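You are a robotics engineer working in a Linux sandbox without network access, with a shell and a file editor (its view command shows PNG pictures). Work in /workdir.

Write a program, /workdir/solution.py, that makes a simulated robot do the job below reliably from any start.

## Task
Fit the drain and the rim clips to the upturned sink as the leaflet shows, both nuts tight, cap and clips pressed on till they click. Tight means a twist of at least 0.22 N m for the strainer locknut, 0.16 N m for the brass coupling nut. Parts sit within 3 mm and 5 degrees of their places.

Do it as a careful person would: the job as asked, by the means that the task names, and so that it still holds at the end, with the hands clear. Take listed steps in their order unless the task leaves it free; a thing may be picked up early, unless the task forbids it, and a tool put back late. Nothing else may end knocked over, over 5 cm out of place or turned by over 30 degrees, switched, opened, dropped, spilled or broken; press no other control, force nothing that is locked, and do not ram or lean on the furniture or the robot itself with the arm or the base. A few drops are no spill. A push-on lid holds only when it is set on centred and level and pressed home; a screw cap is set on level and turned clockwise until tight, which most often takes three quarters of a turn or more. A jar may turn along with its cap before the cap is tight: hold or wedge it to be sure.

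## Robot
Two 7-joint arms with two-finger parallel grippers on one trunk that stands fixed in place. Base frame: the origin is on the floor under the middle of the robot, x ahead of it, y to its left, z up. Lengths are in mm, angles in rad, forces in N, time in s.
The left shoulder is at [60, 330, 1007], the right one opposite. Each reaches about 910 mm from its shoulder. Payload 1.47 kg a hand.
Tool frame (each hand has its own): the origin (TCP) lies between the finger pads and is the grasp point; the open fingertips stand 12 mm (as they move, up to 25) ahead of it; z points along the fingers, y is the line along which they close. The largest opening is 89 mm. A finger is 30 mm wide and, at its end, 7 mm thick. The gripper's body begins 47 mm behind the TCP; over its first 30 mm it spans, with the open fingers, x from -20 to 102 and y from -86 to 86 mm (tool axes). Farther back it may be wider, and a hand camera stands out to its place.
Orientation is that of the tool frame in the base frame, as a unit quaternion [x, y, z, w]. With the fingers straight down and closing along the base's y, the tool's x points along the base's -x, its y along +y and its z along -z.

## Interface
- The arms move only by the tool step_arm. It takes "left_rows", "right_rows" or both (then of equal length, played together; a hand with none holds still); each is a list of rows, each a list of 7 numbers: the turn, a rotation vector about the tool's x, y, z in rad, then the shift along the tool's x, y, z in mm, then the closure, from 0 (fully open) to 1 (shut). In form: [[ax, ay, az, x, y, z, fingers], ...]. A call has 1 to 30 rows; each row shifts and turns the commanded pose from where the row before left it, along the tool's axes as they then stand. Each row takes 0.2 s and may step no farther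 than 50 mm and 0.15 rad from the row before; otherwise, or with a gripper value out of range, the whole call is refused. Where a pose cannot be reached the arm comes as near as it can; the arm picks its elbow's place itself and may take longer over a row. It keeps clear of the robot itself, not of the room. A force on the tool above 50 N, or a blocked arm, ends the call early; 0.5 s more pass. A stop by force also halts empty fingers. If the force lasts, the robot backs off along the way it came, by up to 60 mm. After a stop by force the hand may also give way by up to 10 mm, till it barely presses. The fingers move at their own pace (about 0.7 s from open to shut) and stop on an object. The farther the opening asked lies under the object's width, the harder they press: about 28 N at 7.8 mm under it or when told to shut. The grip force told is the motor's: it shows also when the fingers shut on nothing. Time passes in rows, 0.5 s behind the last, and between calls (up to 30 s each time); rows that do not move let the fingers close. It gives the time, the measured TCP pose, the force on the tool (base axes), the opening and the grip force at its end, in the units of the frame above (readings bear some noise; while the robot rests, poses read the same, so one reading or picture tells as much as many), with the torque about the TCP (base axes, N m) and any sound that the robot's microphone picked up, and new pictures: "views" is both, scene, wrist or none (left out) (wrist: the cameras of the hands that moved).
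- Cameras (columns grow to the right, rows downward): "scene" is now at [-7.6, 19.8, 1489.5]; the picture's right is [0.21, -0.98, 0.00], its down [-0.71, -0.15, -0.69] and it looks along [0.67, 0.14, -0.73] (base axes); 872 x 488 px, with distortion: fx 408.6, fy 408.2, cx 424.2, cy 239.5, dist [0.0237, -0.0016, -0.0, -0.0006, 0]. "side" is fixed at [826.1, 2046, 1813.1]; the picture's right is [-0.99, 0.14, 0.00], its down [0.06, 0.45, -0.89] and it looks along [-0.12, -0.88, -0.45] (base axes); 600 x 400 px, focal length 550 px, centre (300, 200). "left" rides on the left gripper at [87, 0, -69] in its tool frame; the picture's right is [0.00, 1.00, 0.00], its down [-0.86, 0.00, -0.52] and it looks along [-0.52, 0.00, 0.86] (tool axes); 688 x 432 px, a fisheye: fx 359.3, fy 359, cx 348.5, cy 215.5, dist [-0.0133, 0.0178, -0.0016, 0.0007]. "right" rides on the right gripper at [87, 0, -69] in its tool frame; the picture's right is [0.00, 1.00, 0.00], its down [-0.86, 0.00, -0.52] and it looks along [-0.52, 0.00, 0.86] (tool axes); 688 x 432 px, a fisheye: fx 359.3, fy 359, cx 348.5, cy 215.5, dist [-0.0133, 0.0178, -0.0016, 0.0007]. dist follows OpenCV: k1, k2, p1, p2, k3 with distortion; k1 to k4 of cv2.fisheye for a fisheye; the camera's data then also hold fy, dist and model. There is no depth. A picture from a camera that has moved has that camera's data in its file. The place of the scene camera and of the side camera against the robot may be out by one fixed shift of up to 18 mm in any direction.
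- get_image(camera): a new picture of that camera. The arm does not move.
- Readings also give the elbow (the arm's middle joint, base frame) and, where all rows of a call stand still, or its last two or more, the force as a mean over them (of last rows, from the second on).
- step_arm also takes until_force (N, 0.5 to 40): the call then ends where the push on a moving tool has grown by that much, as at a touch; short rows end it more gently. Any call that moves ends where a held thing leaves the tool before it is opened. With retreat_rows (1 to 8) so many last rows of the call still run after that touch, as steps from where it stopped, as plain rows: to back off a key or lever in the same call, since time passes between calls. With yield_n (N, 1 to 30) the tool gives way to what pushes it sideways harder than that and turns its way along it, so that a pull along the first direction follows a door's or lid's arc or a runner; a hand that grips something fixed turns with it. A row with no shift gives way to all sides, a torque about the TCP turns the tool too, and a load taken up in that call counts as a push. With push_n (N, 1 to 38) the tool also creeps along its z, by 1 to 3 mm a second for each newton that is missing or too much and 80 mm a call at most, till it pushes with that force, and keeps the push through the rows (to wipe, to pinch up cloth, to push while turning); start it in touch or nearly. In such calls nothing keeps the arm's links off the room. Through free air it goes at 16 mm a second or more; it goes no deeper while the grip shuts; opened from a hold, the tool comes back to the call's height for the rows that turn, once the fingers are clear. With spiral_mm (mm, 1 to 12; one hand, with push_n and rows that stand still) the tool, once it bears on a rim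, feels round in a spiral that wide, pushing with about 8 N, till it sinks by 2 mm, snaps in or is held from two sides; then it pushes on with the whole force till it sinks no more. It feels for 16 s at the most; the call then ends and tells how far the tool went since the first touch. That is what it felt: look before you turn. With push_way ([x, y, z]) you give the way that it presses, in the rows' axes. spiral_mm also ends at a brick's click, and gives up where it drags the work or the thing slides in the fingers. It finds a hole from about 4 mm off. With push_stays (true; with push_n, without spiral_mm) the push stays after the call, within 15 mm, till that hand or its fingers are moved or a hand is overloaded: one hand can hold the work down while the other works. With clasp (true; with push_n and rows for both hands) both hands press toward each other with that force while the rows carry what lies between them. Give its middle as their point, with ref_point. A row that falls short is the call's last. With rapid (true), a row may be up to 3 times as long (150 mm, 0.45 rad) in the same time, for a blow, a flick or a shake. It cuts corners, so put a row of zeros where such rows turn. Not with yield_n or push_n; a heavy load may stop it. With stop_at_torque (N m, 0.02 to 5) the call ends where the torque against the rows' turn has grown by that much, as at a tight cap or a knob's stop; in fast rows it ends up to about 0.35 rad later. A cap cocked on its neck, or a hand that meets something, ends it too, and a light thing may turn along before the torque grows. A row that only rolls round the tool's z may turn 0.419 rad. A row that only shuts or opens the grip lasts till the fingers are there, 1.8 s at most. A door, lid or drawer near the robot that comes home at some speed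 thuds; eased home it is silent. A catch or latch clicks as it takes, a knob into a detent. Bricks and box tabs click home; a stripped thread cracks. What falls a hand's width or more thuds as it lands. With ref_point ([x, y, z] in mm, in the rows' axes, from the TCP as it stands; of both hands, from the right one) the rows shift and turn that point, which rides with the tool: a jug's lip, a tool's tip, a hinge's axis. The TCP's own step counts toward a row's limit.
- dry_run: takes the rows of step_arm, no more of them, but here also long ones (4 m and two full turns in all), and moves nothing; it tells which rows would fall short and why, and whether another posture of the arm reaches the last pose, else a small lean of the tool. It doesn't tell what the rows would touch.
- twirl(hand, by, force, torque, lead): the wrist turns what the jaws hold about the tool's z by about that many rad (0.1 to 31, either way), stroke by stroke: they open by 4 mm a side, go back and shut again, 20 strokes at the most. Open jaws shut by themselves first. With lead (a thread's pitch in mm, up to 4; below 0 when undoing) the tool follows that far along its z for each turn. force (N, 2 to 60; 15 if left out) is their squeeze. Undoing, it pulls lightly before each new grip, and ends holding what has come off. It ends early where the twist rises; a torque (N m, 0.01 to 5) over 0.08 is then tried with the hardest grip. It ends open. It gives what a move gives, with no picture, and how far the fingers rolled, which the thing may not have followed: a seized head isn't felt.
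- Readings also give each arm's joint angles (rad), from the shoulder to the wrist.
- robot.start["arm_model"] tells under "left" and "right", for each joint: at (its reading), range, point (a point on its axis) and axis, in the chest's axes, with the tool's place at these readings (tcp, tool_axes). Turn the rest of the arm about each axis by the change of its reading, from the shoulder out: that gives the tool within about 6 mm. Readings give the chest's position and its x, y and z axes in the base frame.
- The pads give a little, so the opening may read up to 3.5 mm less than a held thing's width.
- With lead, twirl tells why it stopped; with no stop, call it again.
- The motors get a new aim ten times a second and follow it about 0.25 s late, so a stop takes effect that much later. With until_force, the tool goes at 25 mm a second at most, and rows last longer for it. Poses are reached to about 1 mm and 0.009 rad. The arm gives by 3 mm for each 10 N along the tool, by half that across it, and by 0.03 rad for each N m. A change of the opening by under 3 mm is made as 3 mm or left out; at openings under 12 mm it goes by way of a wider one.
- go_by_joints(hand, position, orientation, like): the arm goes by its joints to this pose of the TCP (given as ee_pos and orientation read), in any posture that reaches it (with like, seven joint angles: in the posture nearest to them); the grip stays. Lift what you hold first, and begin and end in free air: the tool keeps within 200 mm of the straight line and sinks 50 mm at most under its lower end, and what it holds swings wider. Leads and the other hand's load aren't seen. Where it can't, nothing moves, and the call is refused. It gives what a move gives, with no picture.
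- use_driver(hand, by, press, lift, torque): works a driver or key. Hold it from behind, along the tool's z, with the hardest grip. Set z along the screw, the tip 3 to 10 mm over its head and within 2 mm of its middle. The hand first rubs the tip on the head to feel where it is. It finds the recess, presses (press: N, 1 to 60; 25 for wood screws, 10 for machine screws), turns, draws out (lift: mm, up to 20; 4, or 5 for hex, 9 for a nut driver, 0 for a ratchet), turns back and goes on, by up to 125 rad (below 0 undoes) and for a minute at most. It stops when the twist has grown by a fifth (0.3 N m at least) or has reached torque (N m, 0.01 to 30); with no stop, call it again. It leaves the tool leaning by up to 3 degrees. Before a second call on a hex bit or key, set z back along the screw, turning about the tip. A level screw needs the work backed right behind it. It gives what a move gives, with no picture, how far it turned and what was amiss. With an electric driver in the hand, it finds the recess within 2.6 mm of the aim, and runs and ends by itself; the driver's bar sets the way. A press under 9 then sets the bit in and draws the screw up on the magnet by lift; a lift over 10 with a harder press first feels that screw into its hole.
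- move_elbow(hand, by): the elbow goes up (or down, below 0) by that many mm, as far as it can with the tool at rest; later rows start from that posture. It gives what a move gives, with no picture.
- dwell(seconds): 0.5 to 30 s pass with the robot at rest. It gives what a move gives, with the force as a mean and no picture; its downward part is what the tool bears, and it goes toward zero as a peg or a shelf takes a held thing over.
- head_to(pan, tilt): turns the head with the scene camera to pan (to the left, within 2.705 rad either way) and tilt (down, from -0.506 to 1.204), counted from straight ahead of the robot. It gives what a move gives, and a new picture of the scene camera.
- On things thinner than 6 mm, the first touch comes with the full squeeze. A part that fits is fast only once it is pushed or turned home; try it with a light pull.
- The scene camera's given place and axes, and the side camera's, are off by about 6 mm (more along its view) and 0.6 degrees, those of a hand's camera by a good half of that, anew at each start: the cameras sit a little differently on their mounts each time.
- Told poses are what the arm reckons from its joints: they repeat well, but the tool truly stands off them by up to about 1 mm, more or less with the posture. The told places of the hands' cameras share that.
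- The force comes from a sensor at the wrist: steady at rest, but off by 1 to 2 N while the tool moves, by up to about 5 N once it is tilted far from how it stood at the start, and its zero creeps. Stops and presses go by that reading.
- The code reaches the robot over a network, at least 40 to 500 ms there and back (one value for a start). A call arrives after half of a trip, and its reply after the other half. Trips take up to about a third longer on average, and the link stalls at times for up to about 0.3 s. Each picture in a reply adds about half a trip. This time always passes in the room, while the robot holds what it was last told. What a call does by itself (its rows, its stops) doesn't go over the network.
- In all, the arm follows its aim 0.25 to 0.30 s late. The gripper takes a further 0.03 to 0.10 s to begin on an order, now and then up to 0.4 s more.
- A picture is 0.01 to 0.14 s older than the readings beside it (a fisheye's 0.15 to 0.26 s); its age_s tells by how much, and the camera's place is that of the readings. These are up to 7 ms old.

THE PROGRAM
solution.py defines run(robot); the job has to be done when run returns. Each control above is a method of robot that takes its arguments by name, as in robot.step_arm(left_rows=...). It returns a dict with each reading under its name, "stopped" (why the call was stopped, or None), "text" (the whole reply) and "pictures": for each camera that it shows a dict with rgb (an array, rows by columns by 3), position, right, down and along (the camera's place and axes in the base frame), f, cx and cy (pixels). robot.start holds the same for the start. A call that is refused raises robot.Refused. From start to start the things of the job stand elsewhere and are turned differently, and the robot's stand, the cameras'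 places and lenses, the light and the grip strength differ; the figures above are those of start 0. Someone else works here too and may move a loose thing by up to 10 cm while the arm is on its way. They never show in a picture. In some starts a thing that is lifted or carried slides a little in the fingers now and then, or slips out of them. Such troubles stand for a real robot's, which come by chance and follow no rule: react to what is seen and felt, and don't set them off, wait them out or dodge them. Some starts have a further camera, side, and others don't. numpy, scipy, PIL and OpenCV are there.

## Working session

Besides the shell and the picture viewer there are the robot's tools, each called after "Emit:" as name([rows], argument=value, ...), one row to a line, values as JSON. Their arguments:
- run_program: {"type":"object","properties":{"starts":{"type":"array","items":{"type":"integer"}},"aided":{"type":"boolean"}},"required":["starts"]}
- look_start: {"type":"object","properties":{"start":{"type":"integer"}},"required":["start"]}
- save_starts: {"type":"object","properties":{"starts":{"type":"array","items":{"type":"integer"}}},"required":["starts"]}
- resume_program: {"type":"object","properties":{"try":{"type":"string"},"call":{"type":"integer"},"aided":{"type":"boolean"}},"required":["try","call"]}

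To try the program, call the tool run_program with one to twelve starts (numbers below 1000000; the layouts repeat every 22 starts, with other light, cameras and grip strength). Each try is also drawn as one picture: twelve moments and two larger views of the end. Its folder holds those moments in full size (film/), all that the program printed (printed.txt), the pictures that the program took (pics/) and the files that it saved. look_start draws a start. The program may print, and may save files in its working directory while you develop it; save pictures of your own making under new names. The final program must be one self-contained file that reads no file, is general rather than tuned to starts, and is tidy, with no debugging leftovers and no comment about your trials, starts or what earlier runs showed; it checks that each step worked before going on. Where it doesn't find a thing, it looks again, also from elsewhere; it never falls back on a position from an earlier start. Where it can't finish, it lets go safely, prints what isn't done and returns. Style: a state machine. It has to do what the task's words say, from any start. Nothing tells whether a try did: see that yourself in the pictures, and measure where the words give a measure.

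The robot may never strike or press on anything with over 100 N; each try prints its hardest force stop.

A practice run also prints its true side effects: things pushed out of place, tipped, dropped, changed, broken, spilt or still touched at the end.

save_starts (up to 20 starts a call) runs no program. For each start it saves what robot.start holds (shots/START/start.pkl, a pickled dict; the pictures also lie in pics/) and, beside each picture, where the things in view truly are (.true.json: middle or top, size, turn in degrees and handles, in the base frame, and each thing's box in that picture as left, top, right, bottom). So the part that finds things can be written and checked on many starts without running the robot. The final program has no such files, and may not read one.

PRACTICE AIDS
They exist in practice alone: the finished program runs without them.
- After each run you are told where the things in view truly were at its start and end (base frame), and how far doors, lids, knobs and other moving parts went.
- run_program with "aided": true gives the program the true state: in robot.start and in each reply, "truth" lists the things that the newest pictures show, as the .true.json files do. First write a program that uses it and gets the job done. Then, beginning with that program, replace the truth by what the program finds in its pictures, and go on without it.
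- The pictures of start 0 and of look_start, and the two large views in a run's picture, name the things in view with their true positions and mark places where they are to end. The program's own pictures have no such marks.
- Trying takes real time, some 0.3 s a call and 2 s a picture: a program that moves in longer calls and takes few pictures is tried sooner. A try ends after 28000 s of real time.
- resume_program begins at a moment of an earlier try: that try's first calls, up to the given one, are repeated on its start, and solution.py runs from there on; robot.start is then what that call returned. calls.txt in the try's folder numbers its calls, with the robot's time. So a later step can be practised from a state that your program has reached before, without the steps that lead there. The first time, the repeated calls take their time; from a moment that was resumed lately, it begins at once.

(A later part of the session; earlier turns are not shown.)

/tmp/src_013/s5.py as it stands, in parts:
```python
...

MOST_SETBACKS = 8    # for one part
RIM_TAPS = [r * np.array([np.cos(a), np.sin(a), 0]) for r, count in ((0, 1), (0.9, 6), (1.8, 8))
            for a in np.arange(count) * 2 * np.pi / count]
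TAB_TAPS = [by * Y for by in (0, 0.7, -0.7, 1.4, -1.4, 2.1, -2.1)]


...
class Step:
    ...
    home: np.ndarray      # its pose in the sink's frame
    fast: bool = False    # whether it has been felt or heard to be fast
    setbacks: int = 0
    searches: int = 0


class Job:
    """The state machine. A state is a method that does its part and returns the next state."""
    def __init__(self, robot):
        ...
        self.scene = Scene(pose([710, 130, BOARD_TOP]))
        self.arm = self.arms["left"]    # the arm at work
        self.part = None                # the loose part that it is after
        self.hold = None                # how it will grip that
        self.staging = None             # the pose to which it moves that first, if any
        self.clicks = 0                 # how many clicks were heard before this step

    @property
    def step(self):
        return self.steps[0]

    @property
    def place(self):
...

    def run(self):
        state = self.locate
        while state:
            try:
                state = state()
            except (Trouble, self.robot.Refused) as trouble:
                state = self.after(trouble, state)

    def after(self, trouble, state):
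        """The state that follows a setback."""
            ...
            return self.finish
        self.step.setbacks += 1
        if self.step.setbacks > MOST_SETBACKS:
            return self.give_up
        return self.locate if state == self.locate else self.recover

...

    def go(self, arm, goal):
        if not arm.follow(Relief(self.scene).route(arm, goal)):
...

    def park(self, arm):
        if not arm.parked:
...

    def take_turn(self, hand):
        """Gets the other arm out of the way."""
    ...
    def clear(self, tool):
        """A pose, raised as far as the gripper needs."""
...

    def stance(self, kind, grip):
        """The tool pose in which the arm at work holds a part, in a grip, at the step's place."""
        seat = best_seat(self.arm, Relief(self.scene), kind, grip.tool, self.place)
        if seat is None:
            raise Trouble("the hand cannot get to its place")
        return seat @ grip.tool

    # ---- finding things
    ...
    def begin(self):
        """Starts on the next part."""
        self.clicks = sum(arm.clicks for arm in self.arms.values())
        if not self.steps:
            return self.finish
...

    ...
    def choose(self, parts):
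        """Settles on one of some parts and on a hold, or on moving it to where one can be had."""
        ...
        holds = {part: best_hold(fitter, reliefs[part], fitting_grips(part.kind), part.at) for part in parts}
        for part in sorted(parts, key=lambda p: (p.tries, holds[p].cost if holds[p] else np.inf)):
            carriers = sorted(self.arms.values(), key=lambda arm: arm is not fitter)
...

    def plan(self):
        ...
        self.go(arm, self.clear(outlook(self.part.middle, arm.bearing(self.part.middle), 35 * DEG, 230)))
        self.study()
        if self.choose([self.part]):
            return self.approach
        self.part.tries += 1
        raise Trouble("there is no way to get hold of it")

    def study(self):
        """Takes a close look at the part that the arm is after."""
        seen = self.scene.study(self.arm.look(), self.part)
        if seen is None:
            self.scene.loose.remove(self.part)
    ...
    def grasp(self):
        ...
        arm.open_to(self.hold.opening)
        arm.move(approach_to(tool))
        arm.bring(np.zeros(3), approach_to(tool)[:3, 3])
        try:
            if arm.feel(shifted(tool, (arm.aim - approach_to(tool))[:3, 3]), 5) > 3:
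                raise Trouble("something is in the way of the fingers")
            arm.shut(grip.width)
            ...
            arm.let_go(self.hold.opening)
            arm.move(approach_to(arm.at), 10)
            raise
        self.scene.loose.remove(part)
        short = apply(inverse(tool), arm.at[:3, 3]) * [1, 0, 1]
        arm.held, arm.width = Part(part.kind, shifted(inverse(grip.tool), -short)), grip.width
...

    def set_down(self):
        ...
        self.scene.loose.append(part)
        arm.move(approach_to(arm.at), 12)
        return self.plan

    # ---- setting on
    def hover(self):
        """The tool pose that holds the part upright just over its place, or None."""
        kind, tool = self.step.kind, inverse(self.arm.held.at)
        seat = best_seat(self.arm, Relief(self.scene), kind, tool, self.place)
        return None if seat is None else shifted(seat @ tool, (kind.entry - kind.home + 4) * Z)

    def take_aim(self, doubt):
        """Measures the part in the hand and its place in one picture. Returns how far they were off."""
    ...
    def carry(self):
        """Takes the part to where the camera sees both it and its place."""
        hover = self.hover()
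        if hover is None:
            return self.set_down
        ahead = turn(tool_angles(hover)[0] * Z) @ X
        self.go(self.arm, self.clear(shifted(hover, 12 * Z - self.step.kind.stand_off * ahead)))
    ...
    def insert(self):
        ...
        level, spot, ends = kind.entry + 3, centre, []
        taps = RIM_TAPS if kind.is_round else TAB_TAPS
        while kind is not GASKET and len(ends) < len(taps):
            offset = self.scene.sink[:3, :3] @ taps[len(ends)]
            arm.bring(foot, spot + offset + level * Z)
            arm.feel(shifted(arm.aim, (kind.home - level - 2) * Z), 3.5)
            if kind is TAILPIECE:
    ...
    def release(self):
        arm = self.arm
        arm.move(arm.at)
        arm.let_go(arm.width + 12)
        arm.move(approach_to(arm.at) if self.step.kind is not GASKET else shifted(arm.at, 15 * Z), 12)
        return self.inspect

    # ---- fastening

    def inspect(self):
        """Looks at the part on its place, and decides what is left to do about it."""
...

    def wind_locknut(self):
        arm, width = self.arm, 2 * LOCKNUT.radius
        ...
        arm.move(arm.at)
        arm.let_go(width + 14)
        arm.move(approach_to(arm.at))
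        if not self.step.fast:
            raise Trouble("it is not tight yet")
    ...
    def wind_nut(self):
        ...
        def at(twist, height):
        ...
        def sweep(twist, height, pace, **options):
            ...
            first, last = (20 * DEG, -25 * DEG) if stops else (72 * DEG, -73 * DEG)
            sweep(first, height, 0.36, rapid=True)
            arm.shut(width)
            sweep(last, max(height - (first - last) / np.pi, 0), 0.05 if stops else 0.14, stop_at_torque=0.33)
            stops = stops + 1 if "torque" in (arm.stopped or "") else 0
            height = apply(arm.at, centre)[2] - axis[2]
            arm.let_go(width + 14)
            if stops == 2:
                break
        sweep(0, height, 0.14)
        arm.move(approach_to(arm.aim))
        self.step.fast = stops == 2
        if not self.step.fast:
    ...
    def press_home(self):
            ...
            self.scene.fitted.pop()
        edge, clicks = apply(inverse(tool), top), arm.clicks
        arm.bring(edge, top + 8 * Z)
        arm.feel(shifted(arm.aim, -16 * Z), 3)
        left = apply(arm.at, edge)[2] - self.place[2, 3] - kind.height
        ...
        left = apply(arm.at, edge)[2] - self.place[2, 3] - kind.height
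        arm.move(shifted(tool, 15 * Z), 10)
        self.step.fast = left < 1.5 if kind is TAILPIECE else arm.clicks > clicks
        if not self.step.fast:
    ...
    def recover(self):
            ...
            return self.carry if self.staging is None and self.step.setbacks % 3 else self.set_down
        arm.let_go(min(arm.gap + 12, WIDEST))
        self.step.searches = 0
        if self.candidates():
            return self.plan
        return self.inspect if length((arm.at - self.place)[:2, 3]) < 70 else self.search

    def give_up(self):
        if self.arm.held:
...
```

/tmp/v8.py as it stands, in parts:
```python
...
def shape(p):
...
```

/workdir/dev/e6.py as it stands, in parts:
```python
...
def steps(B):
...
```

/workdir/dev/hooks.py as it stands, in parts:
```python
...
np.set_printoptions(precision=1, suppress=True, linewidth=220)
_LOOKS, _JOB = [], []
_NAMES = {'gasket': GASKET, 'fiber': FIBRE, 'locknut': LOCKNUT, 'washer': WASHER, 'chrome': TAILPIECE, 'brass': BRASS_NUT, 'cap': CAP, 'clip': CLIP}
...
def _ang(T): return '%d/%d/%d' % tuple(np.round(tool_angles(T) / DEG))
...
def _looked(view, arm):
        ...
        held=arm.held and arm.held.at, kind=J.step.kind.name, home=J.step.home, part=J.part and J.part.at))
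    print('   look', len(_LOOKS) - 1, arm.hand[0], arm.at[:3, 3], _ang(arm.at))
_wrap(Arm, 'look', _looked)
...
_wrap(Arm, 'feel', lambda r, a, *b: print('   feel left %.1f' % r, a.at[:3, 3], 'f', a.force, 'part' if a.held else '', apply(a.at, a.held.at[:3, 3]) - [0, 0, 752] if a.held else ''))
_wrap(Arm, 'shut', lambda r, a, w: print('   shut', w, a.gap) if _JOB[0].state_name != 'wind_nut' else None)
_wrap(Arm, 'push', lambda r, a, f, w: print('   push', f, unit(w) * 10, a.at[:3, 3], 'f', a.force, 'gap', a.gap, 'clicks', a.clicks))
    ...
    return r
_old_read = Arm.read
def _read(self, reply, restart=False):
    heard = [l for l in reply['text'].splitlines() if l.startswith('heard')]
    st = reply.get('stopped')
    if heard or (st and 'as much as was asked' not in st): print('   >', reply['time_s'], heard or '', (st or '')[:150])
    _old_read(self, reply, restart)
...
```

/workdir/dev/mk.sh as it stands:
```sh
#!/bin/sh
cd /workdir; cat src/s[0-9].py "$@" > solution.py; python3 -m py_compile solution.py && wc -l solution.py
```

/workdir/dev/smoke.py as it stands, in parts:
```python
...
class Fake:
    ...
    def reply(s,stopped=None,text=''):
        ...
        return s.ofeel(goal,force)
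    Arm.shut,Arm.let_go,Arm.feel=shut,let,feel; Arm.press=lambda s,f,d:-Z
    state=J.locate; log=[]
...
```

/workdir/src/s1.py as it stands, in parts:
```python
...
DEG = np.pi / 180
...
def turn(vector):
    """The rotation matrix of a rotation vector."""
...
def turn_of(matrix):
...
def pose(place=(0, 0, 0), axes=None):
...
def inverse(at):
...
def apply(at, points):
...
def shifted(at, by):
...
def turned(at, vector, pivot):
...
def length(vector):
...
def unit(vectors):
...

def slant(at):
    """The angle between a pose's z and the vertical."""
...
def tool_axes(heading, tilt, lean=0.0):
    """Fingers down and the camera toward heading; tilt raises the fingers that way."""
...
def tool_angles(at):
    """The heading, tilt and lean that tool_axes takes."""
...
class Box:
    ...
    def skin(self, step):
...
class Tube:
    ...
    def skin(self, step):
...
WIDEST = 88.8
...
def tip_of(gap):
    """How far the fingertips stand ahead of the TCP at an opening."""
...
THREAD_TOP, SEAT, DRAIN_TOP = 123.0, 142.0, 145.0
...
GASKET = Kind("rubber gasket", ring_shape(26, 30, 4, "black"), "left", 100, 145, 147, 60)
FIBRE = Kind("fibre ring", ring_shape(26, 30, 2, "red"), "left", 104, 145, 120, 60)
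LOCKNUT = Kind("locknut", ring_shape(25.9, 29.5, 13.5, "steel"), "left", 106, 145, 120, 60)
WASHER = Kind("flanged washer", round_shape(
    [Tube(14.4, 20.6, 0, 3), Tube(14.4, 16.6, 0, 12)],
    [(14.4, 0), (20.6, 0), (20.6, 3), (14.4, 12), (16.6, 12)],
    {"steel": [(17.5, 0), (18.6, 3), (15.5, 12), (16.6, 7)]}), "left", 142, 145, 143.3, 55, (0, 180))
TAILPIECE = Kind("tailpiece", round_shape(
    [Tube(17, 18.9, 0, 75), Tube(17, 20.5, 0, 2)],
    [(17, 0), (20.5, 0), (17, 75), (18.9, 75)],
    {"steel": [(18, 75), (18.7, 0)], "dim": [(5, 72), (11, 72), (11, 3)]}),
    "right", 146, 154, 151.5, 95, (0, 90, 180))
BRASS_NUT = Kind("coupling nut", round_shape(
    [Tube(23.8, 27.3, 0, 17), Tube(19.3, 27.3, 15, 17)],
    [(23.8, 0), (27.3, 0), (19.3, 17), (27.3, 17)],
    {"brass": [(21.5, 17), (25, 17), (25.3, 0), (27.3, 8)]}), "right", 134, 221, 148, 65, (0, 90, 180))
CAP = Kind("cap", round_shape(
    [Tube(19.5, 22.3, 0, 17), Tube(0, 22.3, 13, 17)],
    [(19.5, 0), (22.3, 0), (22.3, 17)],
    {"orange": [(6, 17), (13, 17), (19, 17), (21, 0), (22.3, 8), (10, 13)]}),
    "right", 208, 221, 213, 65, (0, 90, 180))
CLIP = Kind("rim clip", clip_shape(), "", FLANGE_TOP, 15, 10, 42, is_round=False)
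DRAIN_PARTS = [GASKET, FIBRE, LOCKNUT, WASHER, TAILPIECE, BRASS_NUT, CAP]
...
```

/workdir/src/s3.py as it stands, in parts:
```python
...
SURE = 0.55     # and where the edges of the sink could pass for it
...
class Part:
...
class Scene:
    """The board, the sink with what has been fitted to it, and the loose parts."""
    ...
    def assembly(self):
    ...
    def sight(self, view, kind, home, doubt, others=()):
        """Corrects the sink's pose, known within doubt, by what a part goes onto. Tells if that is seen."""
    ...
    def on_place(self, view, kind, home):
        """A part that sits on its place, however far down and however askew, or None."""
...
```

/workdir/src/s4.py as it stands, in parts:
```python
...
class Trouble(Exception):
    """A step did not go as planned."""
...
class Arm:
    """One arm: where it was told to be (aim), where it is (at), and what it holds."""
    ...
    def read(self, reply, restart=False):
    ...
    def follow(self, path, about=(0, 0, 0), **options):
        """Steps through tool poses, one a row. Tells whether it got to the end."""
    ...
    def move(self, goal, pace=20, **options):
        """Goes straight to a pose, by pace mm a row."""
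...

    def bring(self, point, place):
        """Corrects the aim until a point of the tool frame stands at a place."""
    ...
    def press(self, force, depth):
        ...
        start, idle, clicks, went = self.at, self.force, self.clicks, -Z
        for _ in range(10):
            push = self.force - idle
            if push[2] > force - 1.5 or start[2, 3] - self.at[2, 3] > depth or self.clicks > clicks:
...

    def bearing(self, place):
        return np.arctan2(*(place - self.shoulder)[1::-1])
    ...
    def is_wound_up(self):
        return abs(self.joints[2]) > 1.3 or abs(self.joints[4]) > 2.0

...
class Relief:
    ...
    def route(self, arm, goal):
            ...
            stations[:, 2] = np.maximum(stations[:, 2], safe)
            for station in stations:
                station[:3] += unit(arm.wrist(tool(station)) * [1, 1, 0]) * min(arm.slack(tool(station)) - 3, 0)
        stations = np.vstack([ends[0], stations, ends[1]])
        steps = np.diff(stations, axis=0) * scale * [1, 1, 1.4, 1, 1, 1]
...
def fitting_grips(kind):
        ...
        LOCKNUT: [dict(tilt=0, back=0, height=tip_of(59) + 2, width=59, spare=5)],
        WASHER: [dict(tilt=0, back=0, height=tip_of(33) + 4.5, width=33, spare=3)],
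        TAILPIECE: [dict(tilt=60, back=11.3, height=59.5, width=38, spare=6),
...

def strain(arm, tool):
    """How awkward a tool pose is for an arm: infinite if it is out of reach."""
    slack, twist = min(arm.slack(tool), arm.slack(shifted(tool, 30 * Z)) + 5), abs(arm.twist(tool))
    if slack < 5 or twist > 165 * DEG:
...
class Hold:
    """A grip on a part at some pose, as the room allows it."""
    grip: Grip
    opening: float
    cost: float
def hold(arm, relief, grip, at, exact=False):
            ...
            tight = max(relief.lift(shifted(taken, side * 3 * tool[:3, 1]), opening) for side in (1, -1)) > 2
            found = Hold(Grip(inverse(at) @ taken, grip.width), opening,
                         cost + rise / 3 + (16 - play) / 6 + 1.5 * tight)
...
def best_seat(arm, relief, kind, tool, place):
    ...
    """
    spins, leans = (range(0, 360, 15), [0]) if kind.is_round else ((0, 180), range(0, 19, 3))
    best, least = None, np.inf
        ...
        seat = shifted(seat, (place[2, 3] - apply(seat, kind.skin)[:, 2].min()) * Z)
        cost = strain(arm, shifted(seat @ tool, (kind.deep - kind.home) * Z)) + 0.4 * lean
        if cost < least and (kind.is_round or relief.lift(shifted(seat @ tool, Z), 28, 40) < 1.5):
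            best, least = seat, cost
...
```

View /tmp/a.png

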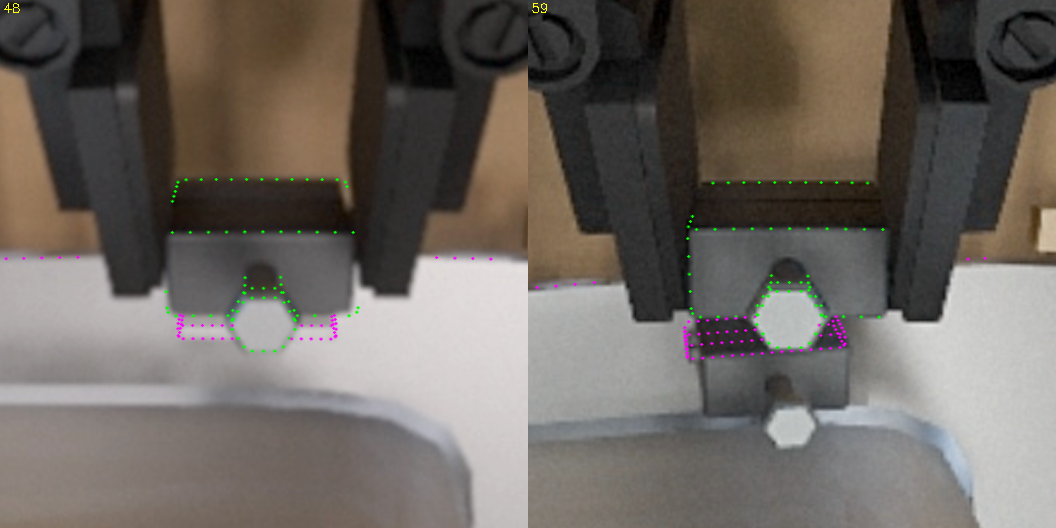

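```bash
cd /workdir && python3 - <<'EOF'
p='src/s4.py'; s=open(p).read()
def rep(a,b,n=1):
    global s
    assert s.count(a)==n,(a,s.count(a)); s=s.replace(a,b)
rep('''    def bring(self, point, place):''','''    def is_there(self):
        """Whether the tool stands where it was sent. If not, rows go on from where it stands."""
        miss = inverse(self.aim) @ self.at
        if length(miss[:3, 3]) < 3 and length(turn_of(miss)) < 3 * DEG:
            return True
        self.aim = self.at
        return False

    def withdraw(self, goal):
        """Comes away from a touch or a push, to a pose in free air."""
        for _ in range(4):
            if self.move(self.within_reach(goal), 12) and self.is_there():
                return
        raise Trouble("the hand does not come free")

    def bring(self, point, place):''')
rep('''        for _ in range(10):
            push = self.force - idle''','''        for _ in range(16):
            push = self.force - idle''')
rep('''    def bearing(self, place):''','''    def within_reach(self, tool, spare=3):
        """A pose, drawn back toward the shoulder as far as the arm needs."""
        for _ in range(3):
            tool = shifted(tool, unit(self.wrist(tool) * [1, 1, 0]) * min(self.slack(tool) - spare, 0))
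        return tool

    def bearing(self, place):''')
rep('''abs(self.joints[2]) > 1.3 or abs(self.joints[4]) > 2.0''','''abs(self.joints[2]) > 2.0 or abs(self.joints[4]) > 1.9''')
rep('''            for station in stations:
                station[:3] += unit(arm.wrist(tool(station)) * [1, 1, 0]) * min(arm.slack(tool(station)) - 3, 0)
''','''            stations[:, :3] = [arm.within_reach(tool(s))[:3, 3] for s in stations]
''')
rep('''[dict(tilt=0, back=0, height=tip_of(33) + 4.5, width=33, spare=3)]''','''[dict(tilt=0, back=0, height=tip_of(33) + 4.5, width=33, spare=3),
                 dict(tilt=6, back=2.6, height=tip_of(33) + 5.4, width=33, spare=3, cost=2)]''')
rep('''def strain(arm, tool):
    """How awkward a tool pose is for an arm: infinite if it is out of reach."""
    slack, twist = min(arm.slack(tool), arm.slack(shifted(tool, 30 * Z)) + 5), abs(arm.twist(tool))''','''def strain(arm, tool, rise=25):
    """How awkward a tool pose is for an arm: infinite if it, or one that much higher, is out of reach."""
    slack, twist = min(arm.slack(tool), arm.slack(shifted(tool, rise * Z))), abs(arm.twist(tool))''')
rep('''    """A grip on a part at some pose, as the room allows it."""
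    grip: Grip
''','''    """A grip on a part at some pose: as it was wished for, and as the room allows it."""
    wish: Grip
    grip: Grip
''')
rep('''found = Hold(Grip(inverse(at) @ taken''','''found = Hold(grip, Grip(inverse(at) @ taken''')
rep('''        cost = strain(arm, shifted(seat @ tool, (kind.deep - kind.home) * Z)) + 0.4 * lean
''','''        cost = strain(arm, seat @ tool, kind.entry - kind.home + 8) + 0.4 * lean
''')
open(p,'w').write(s)
EOF
cat > /tmp/t11.py <<'EOF'
exec(open('/workdir/dev/lib.py').read())
for cy in (80,130,180):
    S=Scene(pose([710,cy,752])); R=Relief(S)
    for k in DRAIN_PARTS:
        a=Arm(FakeRobot,k.hand); out=[]
        G=fitting_grips(k)
        for g in G[::24]:
            seat=best_seat(a,R,k,g.tool,S.sink@pose(k.home*Z))
            out.append(None if seat is None else ('%s'%np.round(tool_angles(seat@g.tool)/DEG),round(a.slack(shifted(seat@g.tool,(k.entry-k.home+4)*Z)))))
        print(cy,k.name,out)
EOF
python3 /tmp/t11.py
```

```text
80 rubber gasket [('[30.  0. -0.]', 25), ('[-60.   0.  -0.]', 22)]
80 fibre ring [('[-15.   0.  -0.]', 8)]
80 locknut [('[-15.   0.  -0.]', 7)]
80 flanged washer [None, ('[-15.   6.  -0.]', 35)]
80 tailpiece [('[30. 60. -0.]', 143), ('[30. 45. -0.]', 110)]
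80 coupling nut [('[30. 60. -0.]', 141)]
80 cap [('[30. 60. -0.]', 139), ('[30. 45. -0.]', 98)]
130 rubber gasket [('[ 0.  0. -0.]', 29), ('[-30.   0.  -0.]', 27)]
130 fibre ring [('[-15.   0.  -0.]', 24)]
130 locknut [('[-15.   0.  -0.]', 23)]
130 flanged washer [('[-15.   0.  -0.]', 21), ('[-15.   6.  -0.]', 50)]
130 tailpiece [('[30. 60. -0.]', 115), ('[30. 45. -0.]', 82)]
130 coupling nut [('[30. 60. -0.]', 112)]
130 cap [('[30. 60. -0.]', 111), ('[30. 45. -0.]', 71)]
180 rubber gasket [('[-15.   0.  -0.]', 33), ('[-15.   0.  -0.]', 35)]
180 fibre ring [('[-15.   0.  -0.]', 37)]
180 locknut [('[-15.   0.  -0.]', 35)]
180 flanged washer [('[-15.   0.  -0.]', 34), ('[-15.   6.  -0.]', 63)]
180 tailpiece [('[45. 60. -0.]', 84), ('[45. 45. -0.]', 52)]
180 coupling nut [('[45. 60. -0.]', 82)]
180 cap [('[45. 60. -0.]', 81), ('[45. 45. -0.]', 41)]
```

```bash
cd /workdir && python3 - <<'EOF'
p='src/s4.py'; s=open(p).read()
def rep(a,b,n=1):
    global s
    assert s.count(a)==n,(a,s.count(a)); s=s.replace(a,b)
rep('''[dict(tilt=0, back=0, height=tip_of(33) + 4.5, width=33, spare=3),
                 dict(tilt=6, back=2.6, height=tip_of(33) + 5.4, width=33, spare=3, cost=2)]''','''[dict(tilt=6, back=2.6, height=tip_of(33) + 5.6, width=33, spare=2)]''')
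rep('''(range(0, 360, 15), [0]) if kind.is_round''','''(range(0, 360, 5), [0]) if kind.is_round''')
open(p,'w').write(s)

p='src/s5.py'; s=open(p).read()
rep('''MOST_SETBACKS = 8    # for one part
RIM_TAPS = [r * np.array([np.cos(a), np.sin(a), 0]) for r, count in ((0, 1), (0.9, 6), (1.8, 8))
            for a in np.arange(count) * 2 * np.pi / count]
TAB_TAPS = [by * Y for by in (0, 0.7, -0.7, 1.4, -1.4, 2.1, -2.1)]
''','''MOST_SETBACKS, MOST_STATES = 12, 160    # for one part

# Where to try a part that does not go on: ahead of the hand, where the camera is less sure, and aside.
RIM_TAPS = sorted((np.array([ahead + aside % 2 / 2, 0.9 * aside, 0])
                   for ahead in range(-4, 4) for aside in range(-2, 3)),
                  key=lambda tap: np.hypot(0.6 * tap[0], tap[1]))[:19]
TAB_TAPS = [ahead * X for ahead in (0, -0.7, 0.7, -1.4, 1.4, -2.1, 2.1, -2.8, 2.8)]
''')
rep('''    fast: bool = False    # whether it has been felt or heard to be fast
    setbacks: int = 0
    searches: int = 0
''','''    placed: bool = False  # whether it was let go of at its place
    fast: bool = False    # whether it has been felt or heard to be fast
    presses: int = 0      # how often it has been pressed since
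    setbacks: int = 0
    searches: int = 0
    states: int = 0
''')
rep('''        self.clicks = 0                 # how many clicks were heard before this step
''','''        self.clicks = 0                 # how many clicks had been heard when it was gripped
''')
rep('''                state = state()
            except (Trouble, self.robot.Refused) as trouble:
                state = self.after(trouble, state)
''','''                state = self.watched(state())
            except (Trouble, self.robot.Refused) as trouble:
                state = self.after(trouble, state)

    def watched(self, state):
        """Keeps a step from going round in circles."""
        if self.steps:
            self.step.states += 1
            if self.step.states > MOST_STATES and state not in (self.finish, self.report, None):
                return self.give_up
        return state
''')
rep('''        self.step.setbacks += 1
''','''        self.step.setbacks += 1
        if isinstance(trouble, Dropped):
            self.step.placed = length((self.arm.at - self.place)[:2, 3]) < 60
''')
rep(s[s.index('    def go(self, arm, goal):'):s.index('    def park(self, arm):')],'''    def travel(self, arm, goal):
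        """Takes an arm over everything to a pose. Tells whether it got there."""
        if not arm.follow(Relief(self.scene).route(arm, arm.within_reach(goal))):
            raise Trouble(arm.stopped)
        return arm.is_there()

    def unwind(self, arm, below):
        """Brings an arm into an easy posture, high over a pose."""
        top = max(at[2, 3] + solid.skin(50)[:, 2].max() for shape, at in self.scene.assembly()
                  for solid in shape.solids)
        high = shifted(below, max(top + 115 - below[2, 3], 0) * Z)
        if self.travel(arm, arm.within_reach(high, 170)):
            arm.swing_to(arm.within_reach(high, 15))

    def go(self, arm, goal):
        if not self.travel(arm, goal) or (arm.is_wound_up() and not arm.held):
            self.unwind(arm, goal)
            if not self.travel(arm, goal):
                raise Trouble("the arm fell short")

''')
rep('''        self.clicks = sum(arm.clicks for arm in self.arms.values())
        if not self.steps:''','''        if not self.steps:''')
rep('''        for part in sorted(parts, key=lambda p: (p.tries, holds[p].cost if holds[p] else np.inf)):''',
'''        for part in sorted(parts, key=lambda p: (p.score < SURE, p.tries, holds[p].cost if holds[p] else 99)):''')
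rep('''            self.study()
            if not self.choose([self.part]):
                break
            change = inverse(tool) @ self.part.at @ self.hold.grip.tool
            if self.arm is arm and length(change[:3, 3]) < 12 and length(turn_of(change)) < 25 * DEG:
                return self.grasp
''','''            self.study()
            same = hold(arm, Relief(self.scene, self.part), self.hold.wish, self.part.at)
            if same and is_near(tool, self.part.at @ same.grip.tool):
                self.hold = same
                return self.grasp
            if not self.choose([self.part]):
                break
            if self.arm is arm and is_near(tool, self.part.at @ self.hold.grip.tool):
                return self.grasp
''')
rep('''            arm.move(approach_to(arm.at), 10)
            raise
        self.scene.loose.remove(part)
''','''            arm.withdraw(approach_to(arm.at))
            raise
        self.scene.loose.remove(part)
        self.clicks, self.step.placed, self.step.presses = self.clicks_heard(), False, 0
''')
rep('''        arm.move(approach_to(arm.at), 12)
        return self.plan
''','''        arm.withdraw(approach_to(arm.at))
        return self.plan
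''')
rep('''    def run(self):
''','''    def clicks_heard(self):
        return sum(arm.clicks for arm in self.arms.values())

    def run(self):
''')
rep('''        """The tool pose that holds the part upright just over its place, or None."""
        kind, tool = self.step.kind, inverse(self.arm.held.at)
        seat = best_seat(self.arm, Relief(self.scene), kind, tool, self.place)
        return None if seat is None else shifted(seat @ tool, (kind.entry - kind.home + 4) * Z)
''','''        """The tool pose that holds the part upright just over its place."""
        kind = self.step.kind
        try:
            return shifted(self.stance(inverse(self.arm.held.at)), (kind.entry - kind.home + 4) * Z)
        except Trouble:
            self.staging = self.part.at
            raise
''')
rep('''    def stance(self, kind, grip):
        """The tool pose in which the arm at work holds a part, in a grip, at the step's place."""
        seat = best_seat(self.arm, Relief(self.scene), kind, grip.tool, self.place)
        if seat is None:
            raise Trouble("the hand cannot get to its place")
        return seat @ grip.tool
''','''    def stance(self, tool):
        """Where the tool is when it holds the step's part at its place, from its pose in the part's frame."""
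        seat = best_seat(self.arm, Relief(self.scene), self.step.kind, tool, self.place)
        if seat is None:
            raise Trouble("the hand cannot get to its place")
        return seat @ tool
''')
rep('''        hover = self.hover()
        if hover is None:
            return self.set_down
        ahead =''','''        hover = self.hover()
        ahead =''')
rep('''        for _ in range(4):
            hover = self.hover()
            if hover is None:
                return self.set_down
            self.arm.move(hover)
            if self.take_aim(0.6) < 2.5:
                self.arm.move(self.hover())
                return self.insert
''','''        arm = self.arm
        for _ in range(4):
            hover = self.hover()
            if arm.feel(hover, 8) > 3:
                raise Trouble("something is in its way")
            if not arm.is_there():
                self.go(arm, hover)
            if self.take_aim(0.6) < 2.5:
                arm.move(self.hover())
                return self.insert
''')
rep('''        taps = RIM_TAPS if kind.is_round else TAB_TAPS
''','''        taps, ahead = RIM_TAPS if kind.is_round else TAB_TAPS, turn(tool_angles(arm.aim)[0] * Z)
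''')
rep('''            offset = self.scene.sink[:3, :3] @ taps[len(ends)]
''','''            offset = ahead @ taps[len(ends)] * (1.3 if kind is CAP else 1)
''')
rep('''(kind.home - level - 2) * Z), 3.5)''','''(kind.home - level - 2) * Z), 5 if kind in (CAP, CLIP) else 3.5)''')
rep('''        arm.move(arm.at)
        arm.let_go(arm.width + 12)
        arm.move(approach_to(arm.at) if self.step.kind is not GASKET else shifted(arm.at, 15 * Z), 12)
        return self.inspect
''','''        arm.move(arm.at)
        self.step.placed = True
        arm.let_go(arm.width + 12)
        arm.withdraw(shifted(arm.at, 15 * Z) if self.step.kind is GASKET else approach_to(arm.at))
        return self.inspect
''')
rep(s[s.index('    def inspect(self):'):s.index('    def wind_locknut(self):')],'''    def look_at_place(self):
        """The step's part as it sits on its place, or None if two pictures don't show it."""
        step, kind = self.step, self.step.kind
        arm = self.take_turn("left" if kind is BRASS_NUT else step.hand)
        arm.open_to(WIDEST)
        tool = approach_to(self.stance(fitting_grips(FIBRE if kind is GASKET else kind)[0].tool))
        for back in (0, 30):
            self.go(arm, self.clear(tool @ pose(-back * (X + Z))))
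            view = arm.look()
            if kind in (GASKET, FIBRE, LOCKNUT):
                self.scene.sight(view, kind, step.home, 1.5)
            part = self.scene.on_place(view, kind, step.home)
            if part:
                return part
        return None

    def inspect(self):
        """Looks at the part on its place, and decides what is left to do about it."""
        step, kind, part = self.step, self.step.kind, self.look_at_place()
        step.placed = part is not None
        if part is None:
            step.fast = False
            return self.search
        offset = (part.at - self.place)[:3, 3]
        if kind in (CAP, CLIP) and self.clicks_heard() > self.clicks:
            step.fast = True
        is_on = step.fast or offset[2] < kind.deep - kind.home
        if (slant(part.at) > (20 if kind is GASKET else 10) * DEG or length(offset[:2]) > (7 if is_on else 4)
                or (kind is WASHER and offset[2] > 2.2) or (step.presses > 1 and not step.fast)):
            step.placed = step.fast = False
            self.scene.loose.append(part)
            raise Trouble("it sits askew")
        if step.fast or kind is WASHER or (kind in (FIBRE, TAILPIECE) and offset[2] < 1.8):
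            step.fast = False
            if offset[2] > 3.5 or slant(part.at) > 10 * DEG:
                raise Trouble("it is not home")
            print(f"{kind.name} fitted")
            self.scene.fitted.append(Part(kind, self.steps.pop(0).home))
            return self.begin
        self.part = part
        return {GASKET: self.press_ring, FIBRE: self.press_ring, LOCKNUT: self.wind_locknut,
                BRASS_NUT: self.wind_nut}.get(kind, self.press_home)

    def press_ring(self):
        """Pushes a ring down the drain with a fingertip on either side."""
        arm, kind, gap = self.arm, self.step.kind, 53.5
        tips, top = tip_of(gap) * Z, self.place[:3, 3] + kind.height * Z
        tool = pose(top + tips, tool_axes(arm.bearing(top), 0))
        over = shifted(tool, (self.part.at[2, 3] - self.place[2, 3] + 8) * Z)
        arm.open_to(gap)
        arm.move(over)
        arm.bring(tips, apply(over, tips))
        arm.feel(shifted(arm.aim, (tool - over)[:3, 3] - 3 * Z))
        self.shove(tool)
        left = arm.at[2, 3] - tip_of(arm.gap) - top[2]
        arm.open_to(70)
        arm.withdraw(shifted(tool, (DRAIN_TOP - kind.home) * Z))
        self.step.fast = abs(left) < 2
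        if not self.step.fast:
            raise Trouble("it does not go down")
        return self.inspect

''')
rep('''        arm.let_go(width + 14)
        arm.move(approach_to(arm.at))
        if not self.step.fast:''','''        arm.let_go(width + 14)
        arm.withdraw(approach_to(arm.at))
        if not self.step.fast:''')
rep('''        arm.move(approach_to(tool))
        arm.bring(np.zeros(3), approach_to(tool)[:3, 3])
        arm.feel(shifted(tool, (arm.aim - approach_to(tool))[:3, 3]))
        arm.shut(width)
''','''        over = shifted(tool, 15 * Z)
        arm.move(over)
        arm.bring(np.zeros(3), over[:3, 3])
        arm.feel(shifted(arm.aim, -15 * Z))
        arm.shut(width)
''')
rep('''            sweep(first, height, 0.36, rapid=True)
            arm.shut(width)
            sweep(last, max(height - (first - last) / np.pi, 0), 0.05 if stops else 0.14, stop_at_torque=0.33)
            stops = stops + 1 if "torque" in (arm.stopped or "") else 0
            height = apply(arm.at, centre)[2] - axis[2]
''','''            sweep(first, height, 0.36, rapid=True)
            if not arm.is_there():
                break
            arm.shut(width)
            height = max(height - (first - last) / np.pi, 0)
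            sweep(last, height, 0.05 if stops else 0.14, stop_at_torque=0.33)
            stops = stops + 1 if "torque" in (arm.stopped or "") else 0
''')
rep('''        sweep(0, height, 0.14)
        arm.move(approach_to(arm.aim))
''','''        sweep(0, height, 0.14)
        arm.withdraw(approach_to(arm.at))
''')
rep('''        edge, clicks = apply(inverse(tool), top), arm.clicks
''','''        edge, clicks = apply(inverse(tool), top), arm.clicks
        self.step.presses += 1
''')
rep('''        arm.move(shifted(tool, 15 * Z), 10)
''','''        arm.withdraw(shifted(tool, 15 * Z))
''')
rep(s[s.index('        arm.let_go(min(arm.gap + 12, WIDEST))\n        self.step.searches = 0'):s.index('    def give_up(self):')],'''        arm.let_go(min(arm.gap + 12, WIDEST))
        self.step.searches = 0
        return self.inspect if self.step.placed else self.plan

''')
open(p,'w').write(s)

p='src/s1.py'; s=open(p).read()
rep('''def slant(at):''','''def is_near(at, other):
    change = inverse(at) @ other
    return length(change[:3, 3]) < 12 and length(turn_of(change)) < 25 * DEG


def slant(at):''')
open(p,'w').write(s)
EOF
python3 - <<'EOF'
import numpy as np
print(np.round(sorted((np.array([ahead + aside % 2 / 2, 0.9 * aside, 0]) for ahead in range(-4, 4) for aside in range(-2, 3)), key=lambda tap: np.hypot(0.6 * tap[0], tap[1]))[:19],1)[:,:2].tolist())
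EOF
```

```text
[[0.0, 0.0], [-1.0, 0.0], [1.0, 0.0], [-0.5, -0.9], [-0.5, 0.9], [0.5, -0.9], [0.5, 0.9], [-2.0, 0.0], [2.0, 0.0], [-1.5, -0.9], [-1.5, 0.9], [1.5, -0.9], [1.5, 0.9], [-2.5, -0.9], [-2.5, 0.9], [2.5, -0.9], [2.5, 0.9], [-3.0, 0.0], [3.0, 0.0]]
```

```bash
cd /workdir && python3 - <<'EOF'
p='src/s5.py'; s=open(p).read()
def rep(a,b,n=1):
    global s
    assert s.count(a)==n,(a,s.count(a)); s=s.replace(a,b)
rep('tap[1]))[:19]','tap[1]))[:21]')
rep('''        if isinstance(trouble, Dropped):
''','''        self.step.lost = isinstance(trouble, Dropped)
        if self.step.lost:
''')
rep('''    presses: int = 0 ''','''    lost: bool = False    # whether its last setback was a fall
    presses: int = 0 ''')
rep('''        return self.inspect if self.step.placed else self.plan
''','''        if self.step.placed:
            return self.inspect
        return self.search if self.step.lost else self.plan
''')
open(p,'w').write(s)
p='dev/hooks.py'; s=open(p).read()
rep("arm.at[:3, 3], _ang(arm.at))","arm.at[:3, 3], _ang(arm.at), 'q', arm.joints[[2, 4, 5, 6]])")
rep("print('   shut', w, a.gap) if _JOB[0].state_name != 'wind_nut' else None)","print('   shut', w, a.gap, *(((a.at - a.aim)[:3, 3], a.joints[[2, 4, 5, 6]]) if _JOB[0].state_name == 'wind_nut' else ())))\n_wrap(Job, 'unwind', lambda r, j, a, b: print('   unwind', a.hand, a.at[:3, 3], a.joints))")
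rep("if l.startswith('heard')]","if not l.startswith(('left_', 'right_', 'chest', 'head', 'time_s', 'right j', 'left j', 'stopped')) or l.startswith('heard')]")
rep("heard or '', (st","str(heard or '')[:200], (st")
rep("""                state = state()
""","""                state = self.watched(state())
                if len(self.steps) <= STOP_AT or max(a.reply['time_s'] for a in self.arms.values()) > TIME_CAP: break
""")
rep("_LOOKS, _JOB = [], []","_LOOKS, _JOB, STOP_AT, TIME_CAP = [], [], -1, 1700")
rep("_old_read = Arm.read","""_old_there = Arm.is_there
def _there(a):
    miss = (a.at - a.aim)[:3, 3]; r = _old_there(a)
    if not r: print('   not there', miss, a.joints)
    return r
Arm.is_there = _there
_old_read = Arm.read""")
open(p,'w').write(s)
EOF
cat > dev/e11.py <<'EOF'

STOP_AT, TIME_CAP = 10, 130
def press_ring(self):
    v = int(self.robot.start['pictures']['left']['rgb'].sum()) % 4
    arm, kind, gap = self.arm, self.step.kind, (52.5, 52.5, 55, 54)[v]
    tips, top = tip_of(gap) * Z, self.place[:3, 3] + kind.height * Z
    tool = pose(top + tips, tool_axes(arm.bearing(top), 0))
    over = shifted(tool, (self.part.at[2, 3] - self.place[2, 3] + 8) * Z)
    arm.open_to(gap)
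    arm.move(over)
    arm.bring(tips, apply(over, tips))
    arm.feel(shifted(arm.aim, (tool - over)[:3, 3] - 3 * Z))
    print('V', v, 'gap', arm.gap, 'ring off', ((self.part.at - self.place)[:3, 3] @ tool[:3, :3]))
    t0 = np.array(arm.reply['left_wrist_torque'])
    def say():
        print('     R', (arm.at - tool)[:3, 3] @ tool[:3, :3], 'f', arm.force @ tool[:3, :3], 't', 100 * (np.array(arm.reply['left_wrist_torque']) - t0) @ tool[:3, :3], 'gap', arm.gap)
    def left(): return arm.at[2, 3] - tip_of(arm.gap) - top[2]
    if v in (1, 2):
        old = arm.move
        arm.move = lambda *a, **k: (old(*a, **k), say())[0]
        arm.press(36, left() - 1); del arm.move
    else:
        for force in (12, 20, 28, 36):
            if v == 0: arm.wait(6, push_n=force)
            else:
                at = arm.aim
                arm.follow([turned(at, a * 0.13 * Z, at[:3, 3]) for a in (0, 1, 2, 3, 2, 1, 0, -1, -2, -3, -2, -1, 0)], push_n=force)
            say(); arm.aim = arm.at
            if left() < 1.2: break
    rest = left()
    arm.open_to(70)
    arm.withdraw(shifted(tool, (DRAIN_TOP - kind.home) * Z))
    self.step.fast = abs(rest) < 2
    if not self.step.fast:
        raise Trouble("it does not go down")
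    return self.inspect
Job.press_ring = press_ring
EOF
dev/mk.sh dev/hooks.py dev/e11.py; sed -i 's/Arm.press=lambda s,f,d:-Z/Arm.press=lambda s,f,d:-Z; Job.shove=lambda s,t:0/' dev/smoke.py; python3 dev/smoke.py "[0,3,5]"
```

```text
1915 solution.py
rubber gasket fitted
fibre ring fitted
locknut fitted
flanged washer fitted
tailpiece fitted
coupling nut fitted
cap fitted
rim clip fitted
rim clip fitted
rim clip fitted
rim clip fitted
All parts are fitted.
0 sim 632 calls 322 cpu 27
rubber gasket fitted
fibre ring fitted
locknut fitted
flanged washer fitted
tailpiece fitted
coupling nut fitted
cap fitted
rim clip fitted
rim clip fitted
rim clip fitted
rim clip fitted
All parts are fitted.
3 sim 632 calls 321 cpu 27
rubber gasket fitted
fibre ring fitted
locknut fitted
flanged washer fitted
tailpiece fitted
coupling nut fitted
cap fitted
rim clip fitted
rim clip fitted
rim clip fitted
rim clip fitted
All parts are fitted.
5 sim 641 calls 329 cpu 27
```

Emit:
run_program(starts=[5,27,18,40,13,35,8,7,1,2,4,9], aided=true)

```text
start 5: the program ran to its end; ended at 72 s after 39 calls; force stops 0; side effects: none; picture: runs/017_start5/film.png
truly, at the start (base frame, mm): rubber drain gasket middle [590.0, 395.0, 762.0], turned -90.0 degrees; fiber friction ring middle [590.0, 487.0, 761.0], turned -90.0 degrees; flanged tailpiece washer middle [685.0, 487.0, 766.0], turned -90.0 degrees; chrome tailpiece middle [736.0, -38.0, 789.0], turned 36.0 degrees; strainer locknut middle [685.0, 395.0, 766.0], turned -90.0 degrees; brass coupling nut middle [590.0, -127.0, 760.0], turned -90.0 degrees; pipe dust cap middle [590.0, -35.0, 760.0], turned -90.0 degrees; sink rim clip middle [745.0, 505.0, 759.0], turned 23.0 degrees; sink rim clip middle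 [630.0, 588.0, 759.0], turned 7.0 degrees; sink rim clip middle [627.0, -240.0, 759.0], turned -170.0 degrees; sink rim clip middle [753.0, -93.0, 759.0], turned 128.0 degrees; upturned bar sink middle [710.0, 180.0, 824.0], turned -90.0 degrees; sink kit board middle [710.0, 180.0, 750.0], turned -90.0 degrees
truly, at the end (base frame, mm): rubber drain gasket middle [710.0, 180.0, 854.0], turned -104.0 degrees; fiber friction ring middle [590.0, 487.0, 761.0], turned -90.0 degrees; flanged tailpiece washer middle [685.0, 487.0, 766.0], turned -90.0 degrees; chrome tailpiece middle [736.0, -38.0, 789.0], turned 36.0 degrees; strainer locknut middle [685.0, 395.0, 766.0], turned -90.0 degrees; brass coupling nut middle [590.0, -127.0, 760.0], turned -90.0 degrees; pipe dust cap middle [590.0, -35.0, 760.0], turned -90.0 degrees; sink rim clip middle [745.0, 505.0, 759.0], turned 23.0 degrees; sink rim clip middle [630.0, 588.0, 759.0], turned 7.0 degrees; sink rim clip middle [627.0, -240.0, 759.0], turned -170.0 degrees; sink rim clip middle [753.0, -93.0, 759.0], turned 128.0 degrees; upturned bar sink middle [710.0, 180.0, 824.0], turned -90.0 degrees; sink kit board middle [710.0, 180.0, 750.0], turned -90.0 degrees; sink leaflet middle [1060.0, 226.0, 873.0], turned -76.0 degrees
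  R [  0.2  -0.  -15. ] f [-0.7  0.1 -6.8] t [-6.7 -2.5  0. ] gap 55.9
     R [  0.5   0.1 -10.3] f [-1.1 -0.3 -7.2] t [-2.3 -5.6  1. ] gap 55.9
     R [-0.2  0.2 -5.6] f [ 0.3  0.1 -6.7] t [-3.   4.8 -1. ] gap 55.6
     R [ 0.2 -0.1 -1.9] f [-1.  -0.3 -7.8] t [-3.1 -0.3  0. ] gap 55.6
     R [ 0.3 -0.2 -0.2] f [ -2.   -0.8 -11.6] t [ 4.2 -4.   3. ] gap 55.9
   > 68.3  stopped in row 1 (left hand): the held thing left the tool; the commanded pose is now the measured one
     R [ 0.4 -0.4 -0.7] f [ 0.1 -0.4 -1.2] t [-1.3  3.4  0. ] gap 54.7
   press 36 21.4 [ -1.4  -0.3 -32.5] [711.  180.2 878.4] clicks 0
70 inspect
   look 6 l [710.4 179.9 929.8] -15/0/0 q [-0.4  0.3  1.4 -0.2]
   sight True [710.4 180.1 752. ] -0.1 [[710.0, 180.0, 824.0]]
   on_place rubber gasket [710.4 180.2 854.2] sl 1 sc 0.82 err [0.4 0.2 0.2] tilt 0
rubber gasket fitted

                                                                                                                                                                                                                                                                                                                                                                                                                                                                                                                                                                                                                                                                                                                                                                                                                                                                                                                                                                                                                                                                                                                                                                                                                                                                                                                                                                                                                                                                                                                                                            
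END 72.4 left: ['fibre ring', 'locknut', 'flanged washer', 'tailpiece', 'coupling nut', 'cap', 'rim clip', 'rim clip', 'rim clip', 'rim clip']

start 27: the program ran to its end; ended at 78 s after 37 calls; force stops 0; side effects: none; picture: runs/017_start27/film.png
truly, at the start (base frame, mm): rubber drain gasket middle [590.0, 395.0, 762.0], turned -90.0 degrees; fiber friction ring middle [590.0, 487.0, 761.0], turned -90.0 degrees; flanged tailpiece washer middle [685.0, 487.0, 766.0], turned -90.0 degrees; chrome tailpiece middle [736.0, -38.0, 789.0], turned 36.0 degrees; strainer locknut middle [685.0, 395.0, 766.0], turned -90.0 degrees; brass coupling nut middle [590.0, -127.0, 760.0], turned -90.0 degrees; pipe dust cap middle [590.0, -35.0, 760.0], turned -90.0 degrees; sink rim clip middle [745.0, 505.0, 759.0], turned 23.0 degrees; sink rim clip middle [630.0, 588.0, 759.0], turned 7.0 degrees; sink rim clip middle [627.0, -240.0, 759.0], turned -170.0 degrees; sink rim clip middle [753.0, -93.0, 759.0], turned 128.0 degrees; upturned bar sink middle [710.0, 180.0, 824.0], turned -90.0 degrees
truly, at the end (base frame, mm): rubber drain gasket middle [711.0, 179.0, 855.0], turned -106.0 degrees; fiber friction ring middle [590.0, 487.0, 761.0], turned -90.0 degrees; flanged tailpiece washer middle [685.0, 487.0, 766.0], turned -90.0 degrees; chrome tailpiece middle [736.0, -38.0, 789.0], turned 36.0 degrees; strainer locknut middle [685.0, 395.0, 766.0], turned -90.0 degrees; brass coupling nut middle [590.0, -127.0, 760.0], turned -90.0 degrees; pipe dust cap middle [590.0, -35.0, 760.0], turned -90.0 degrees; sink rim clip middle [745.0, 505.0, 759.0], turned 23.0 degrees; sink rim clip middle [630.0, 588.0, 759.0], turned 7.0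 degrees; sink rim clip middle [627.0, -240.0, 759.0], turned -170.0 degrees; sink rim clip middle [753.0, -93.0, 759.0], turned 128.0 degrees; upturned bar sink middle [710.0, 180.0, 824.0], turned -90.0 degrees; sink kit board middle [710.0, 180.0, 750.0], turned -90.0 degrees; sink leaflet middle [1060.0, 226.0, 873.0], turned -76.0 degrees
19.3] f [ -2.8  -0.3 -12.7] t [ -0.  -13.3  -2. ] gap 54.1
     R [  0.5  -0.5 -14.4] f [ -3.1  -0.3 -12.8] t [-1.8 -7.8  0. ] gap 54.1
     R [-0.  -0.6 -8.4] f [  0.1  -0.4 -11. ] t [-2.5  2.6 -1. ] gap 53.6
     R [ 0.1 -0.5 -4.7] f [ -0.7  -0.1 -11.1] t [-4.3 -1.   0. ] gap 53.6
     R [ 0.6 -0.5 -0.4] f [ -1.6  -0.1 -11.9] t [-2.3 -5.6  0. ] gap 54.1
   > 73.5  stopped in row 1 (left hand): the held thing left the tool; the commanded pose is now the measured one
     R [-0.1  0.3 -1.1] f [-0.8  0.2 -2.6] t [-6.2 -4.7  1. ] gap 50.4
   press 36 20.9 [ -1.7   0.3 -32.5] [710.2 179.5 879.3] clicks 0
75 inspect
   look 6 l [710.6 180.1 931. ] -15/0/0 q [-0.5  0.4  1.4 -0.2]
   sight True [710.2 179.7 752. ] -0.1 [[710.0, 180.0, 824.0]]
   on_place rubber gasket [710.2 179.5 855. ] sl 1 sc 0.75 err [-0.8  0.5 -0. ] tilt 0
rubber gasket fitted

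                                                                                                                                                                                                                                                                                                                                                                                                                                                                                                                                                                                                                                                                                                                                                                                                                                                                                                                                                                                                                                                                                                                                                                                                                                                                                                                                                                                                                                                                                                                                                            
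END 77.9 left: ['fibre ring', 'locknut', 'flanged washer', 'tailpiece', 'coupling nut', 'cap', 'rim clip', 'rim clip', 'rim clip', 'rim clip']

start 18: the program ran to its end; ended at 74 s after 39 calls; force stops 0; side effects: none; picture: runs/017_start18/film.png
truly, at the start (base frame, mm): rubber drain gasket middle [590.0, 345.0, 762.0], turned -90.0 degrees; fiber friction ring middle [590.0, 437.0, 761.0], turned -90.0 degrees; flanged tailpiece washer middle [685.0, 437.0, 766.0], turned -90.0 degrees; chrome tailpiece middle [719.0, -65.0, 789.0], turned -162.0 degrees; strainer locknut middle [685.0, 345.0, 766.0], turned -90.0 degrees; brass coupling nut middle [590.0, -177.0, 760.0], turned -90.0 degrees; pipe dust cap middle [782.0, -60.0, 760.0], turned -178.0 degrees; sink rim clip middle [693.0, 554.0, 759.0], turned 129.0 degrees; sink rim clip middle [627.0, 576.0, 752.0], turned 90.0 degrees; sink rim clip middle [534.0, -211.0, 752.0], turned -173.0 degrees; sink rim clip middle [731.0, -156.0, 759.0], turned -41.0 degrees
truly, at the end (base frame, mm): rubber drain gasket middle [711.0, 130.0, 854.0], turned -112.0 degrees; fiber friction ring middle [590.0, 437.0, 761.0], turned -90.0 degrees; flanged tailpiece washer middle [685.0, 437.0, 766.0], turned -90.0 degrees; chrome tailpiece middle [719.0, -65.0, 789.0], turned -162.0 degrees; strainer locknut middle [685.0, 345.0, 766.0], turned -90.0 degrees; brass coupling nut middle [590.0, -177.0, 760.0], turned -90.0 degrees; pipe dust cap middle [782.0, -60.0, 760.0], turned -178.0 degrees; sink rim clip middle [693.0, 554.0, 759.0], turned 129.0 degrees; sink rim clip middle [627.0, 577.0, 752.0], turned 90.0 degrees; sink rim clip middle [535.0, -211.0, 752.0], turned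 -173.0 degrees; sink rim clip middle [731.0, -156.0, 759.0], turned -41.0 degrees; upturned bar sink middle [710.0, 130.0, 824.0], turned -90.0 degrees; sink kit board middle [710.0, 130.0, 750.0], turned -90.0 degrees; sink leaflet middle [1061.0, 120.0, 873.0], turned -108.0 degrees
 -1.2 -16.2] f [  1.   -0.  -14.1] t [-4.5  2.4  0. ] gap 54.4
     R [  0.2  -0.9 -11.9] f [  0.6  -0.5 -14.4] t [-5.1  0.5  0. ] gap 54.4
     R [ 0.3 -1.  -8. ] f [  0.3  -0.1 -14.3] t [-5.5  5.9  0. ] gap 54.4
     R [ 0.4 -0.9 -3.3] f [  0.3   0.2 -14.2] t [-2.9  0.9  0. ] gap 54.4
     R [-0.1 -0.7 -0.4] f [  1.1  -0.1 -15.3] t [-8.3  3.6 -2. ] gap 54.4
   > 70.7  stopped in row 2 (left hand): the held thing left the tool; the commanded pose is now the measured one
     R [-0.1 -0.3 -1.7] f [-0.8 -0.1 -2.3] t [4.6 4.9 0. ] gap 50.4
   press 36 20.7 [ -3.    1.1 -37. ] [709.7 130.5 879.9] clicks 0
72 inspect
   look 6 l [709.5 130.4 930.1] -15/0/0 q [-0.3  0.2  1.4 -0.1]
   sight True [709.5 130.2 752. ] 0.0 [[710.0, 130.0, 824.0]]
   on_place rubber gasket [710.2 129.9 854.9] sl 0 sc 0.80 err [-0.8 -0.1  0.9] tilt 0
rubber gasket fitted

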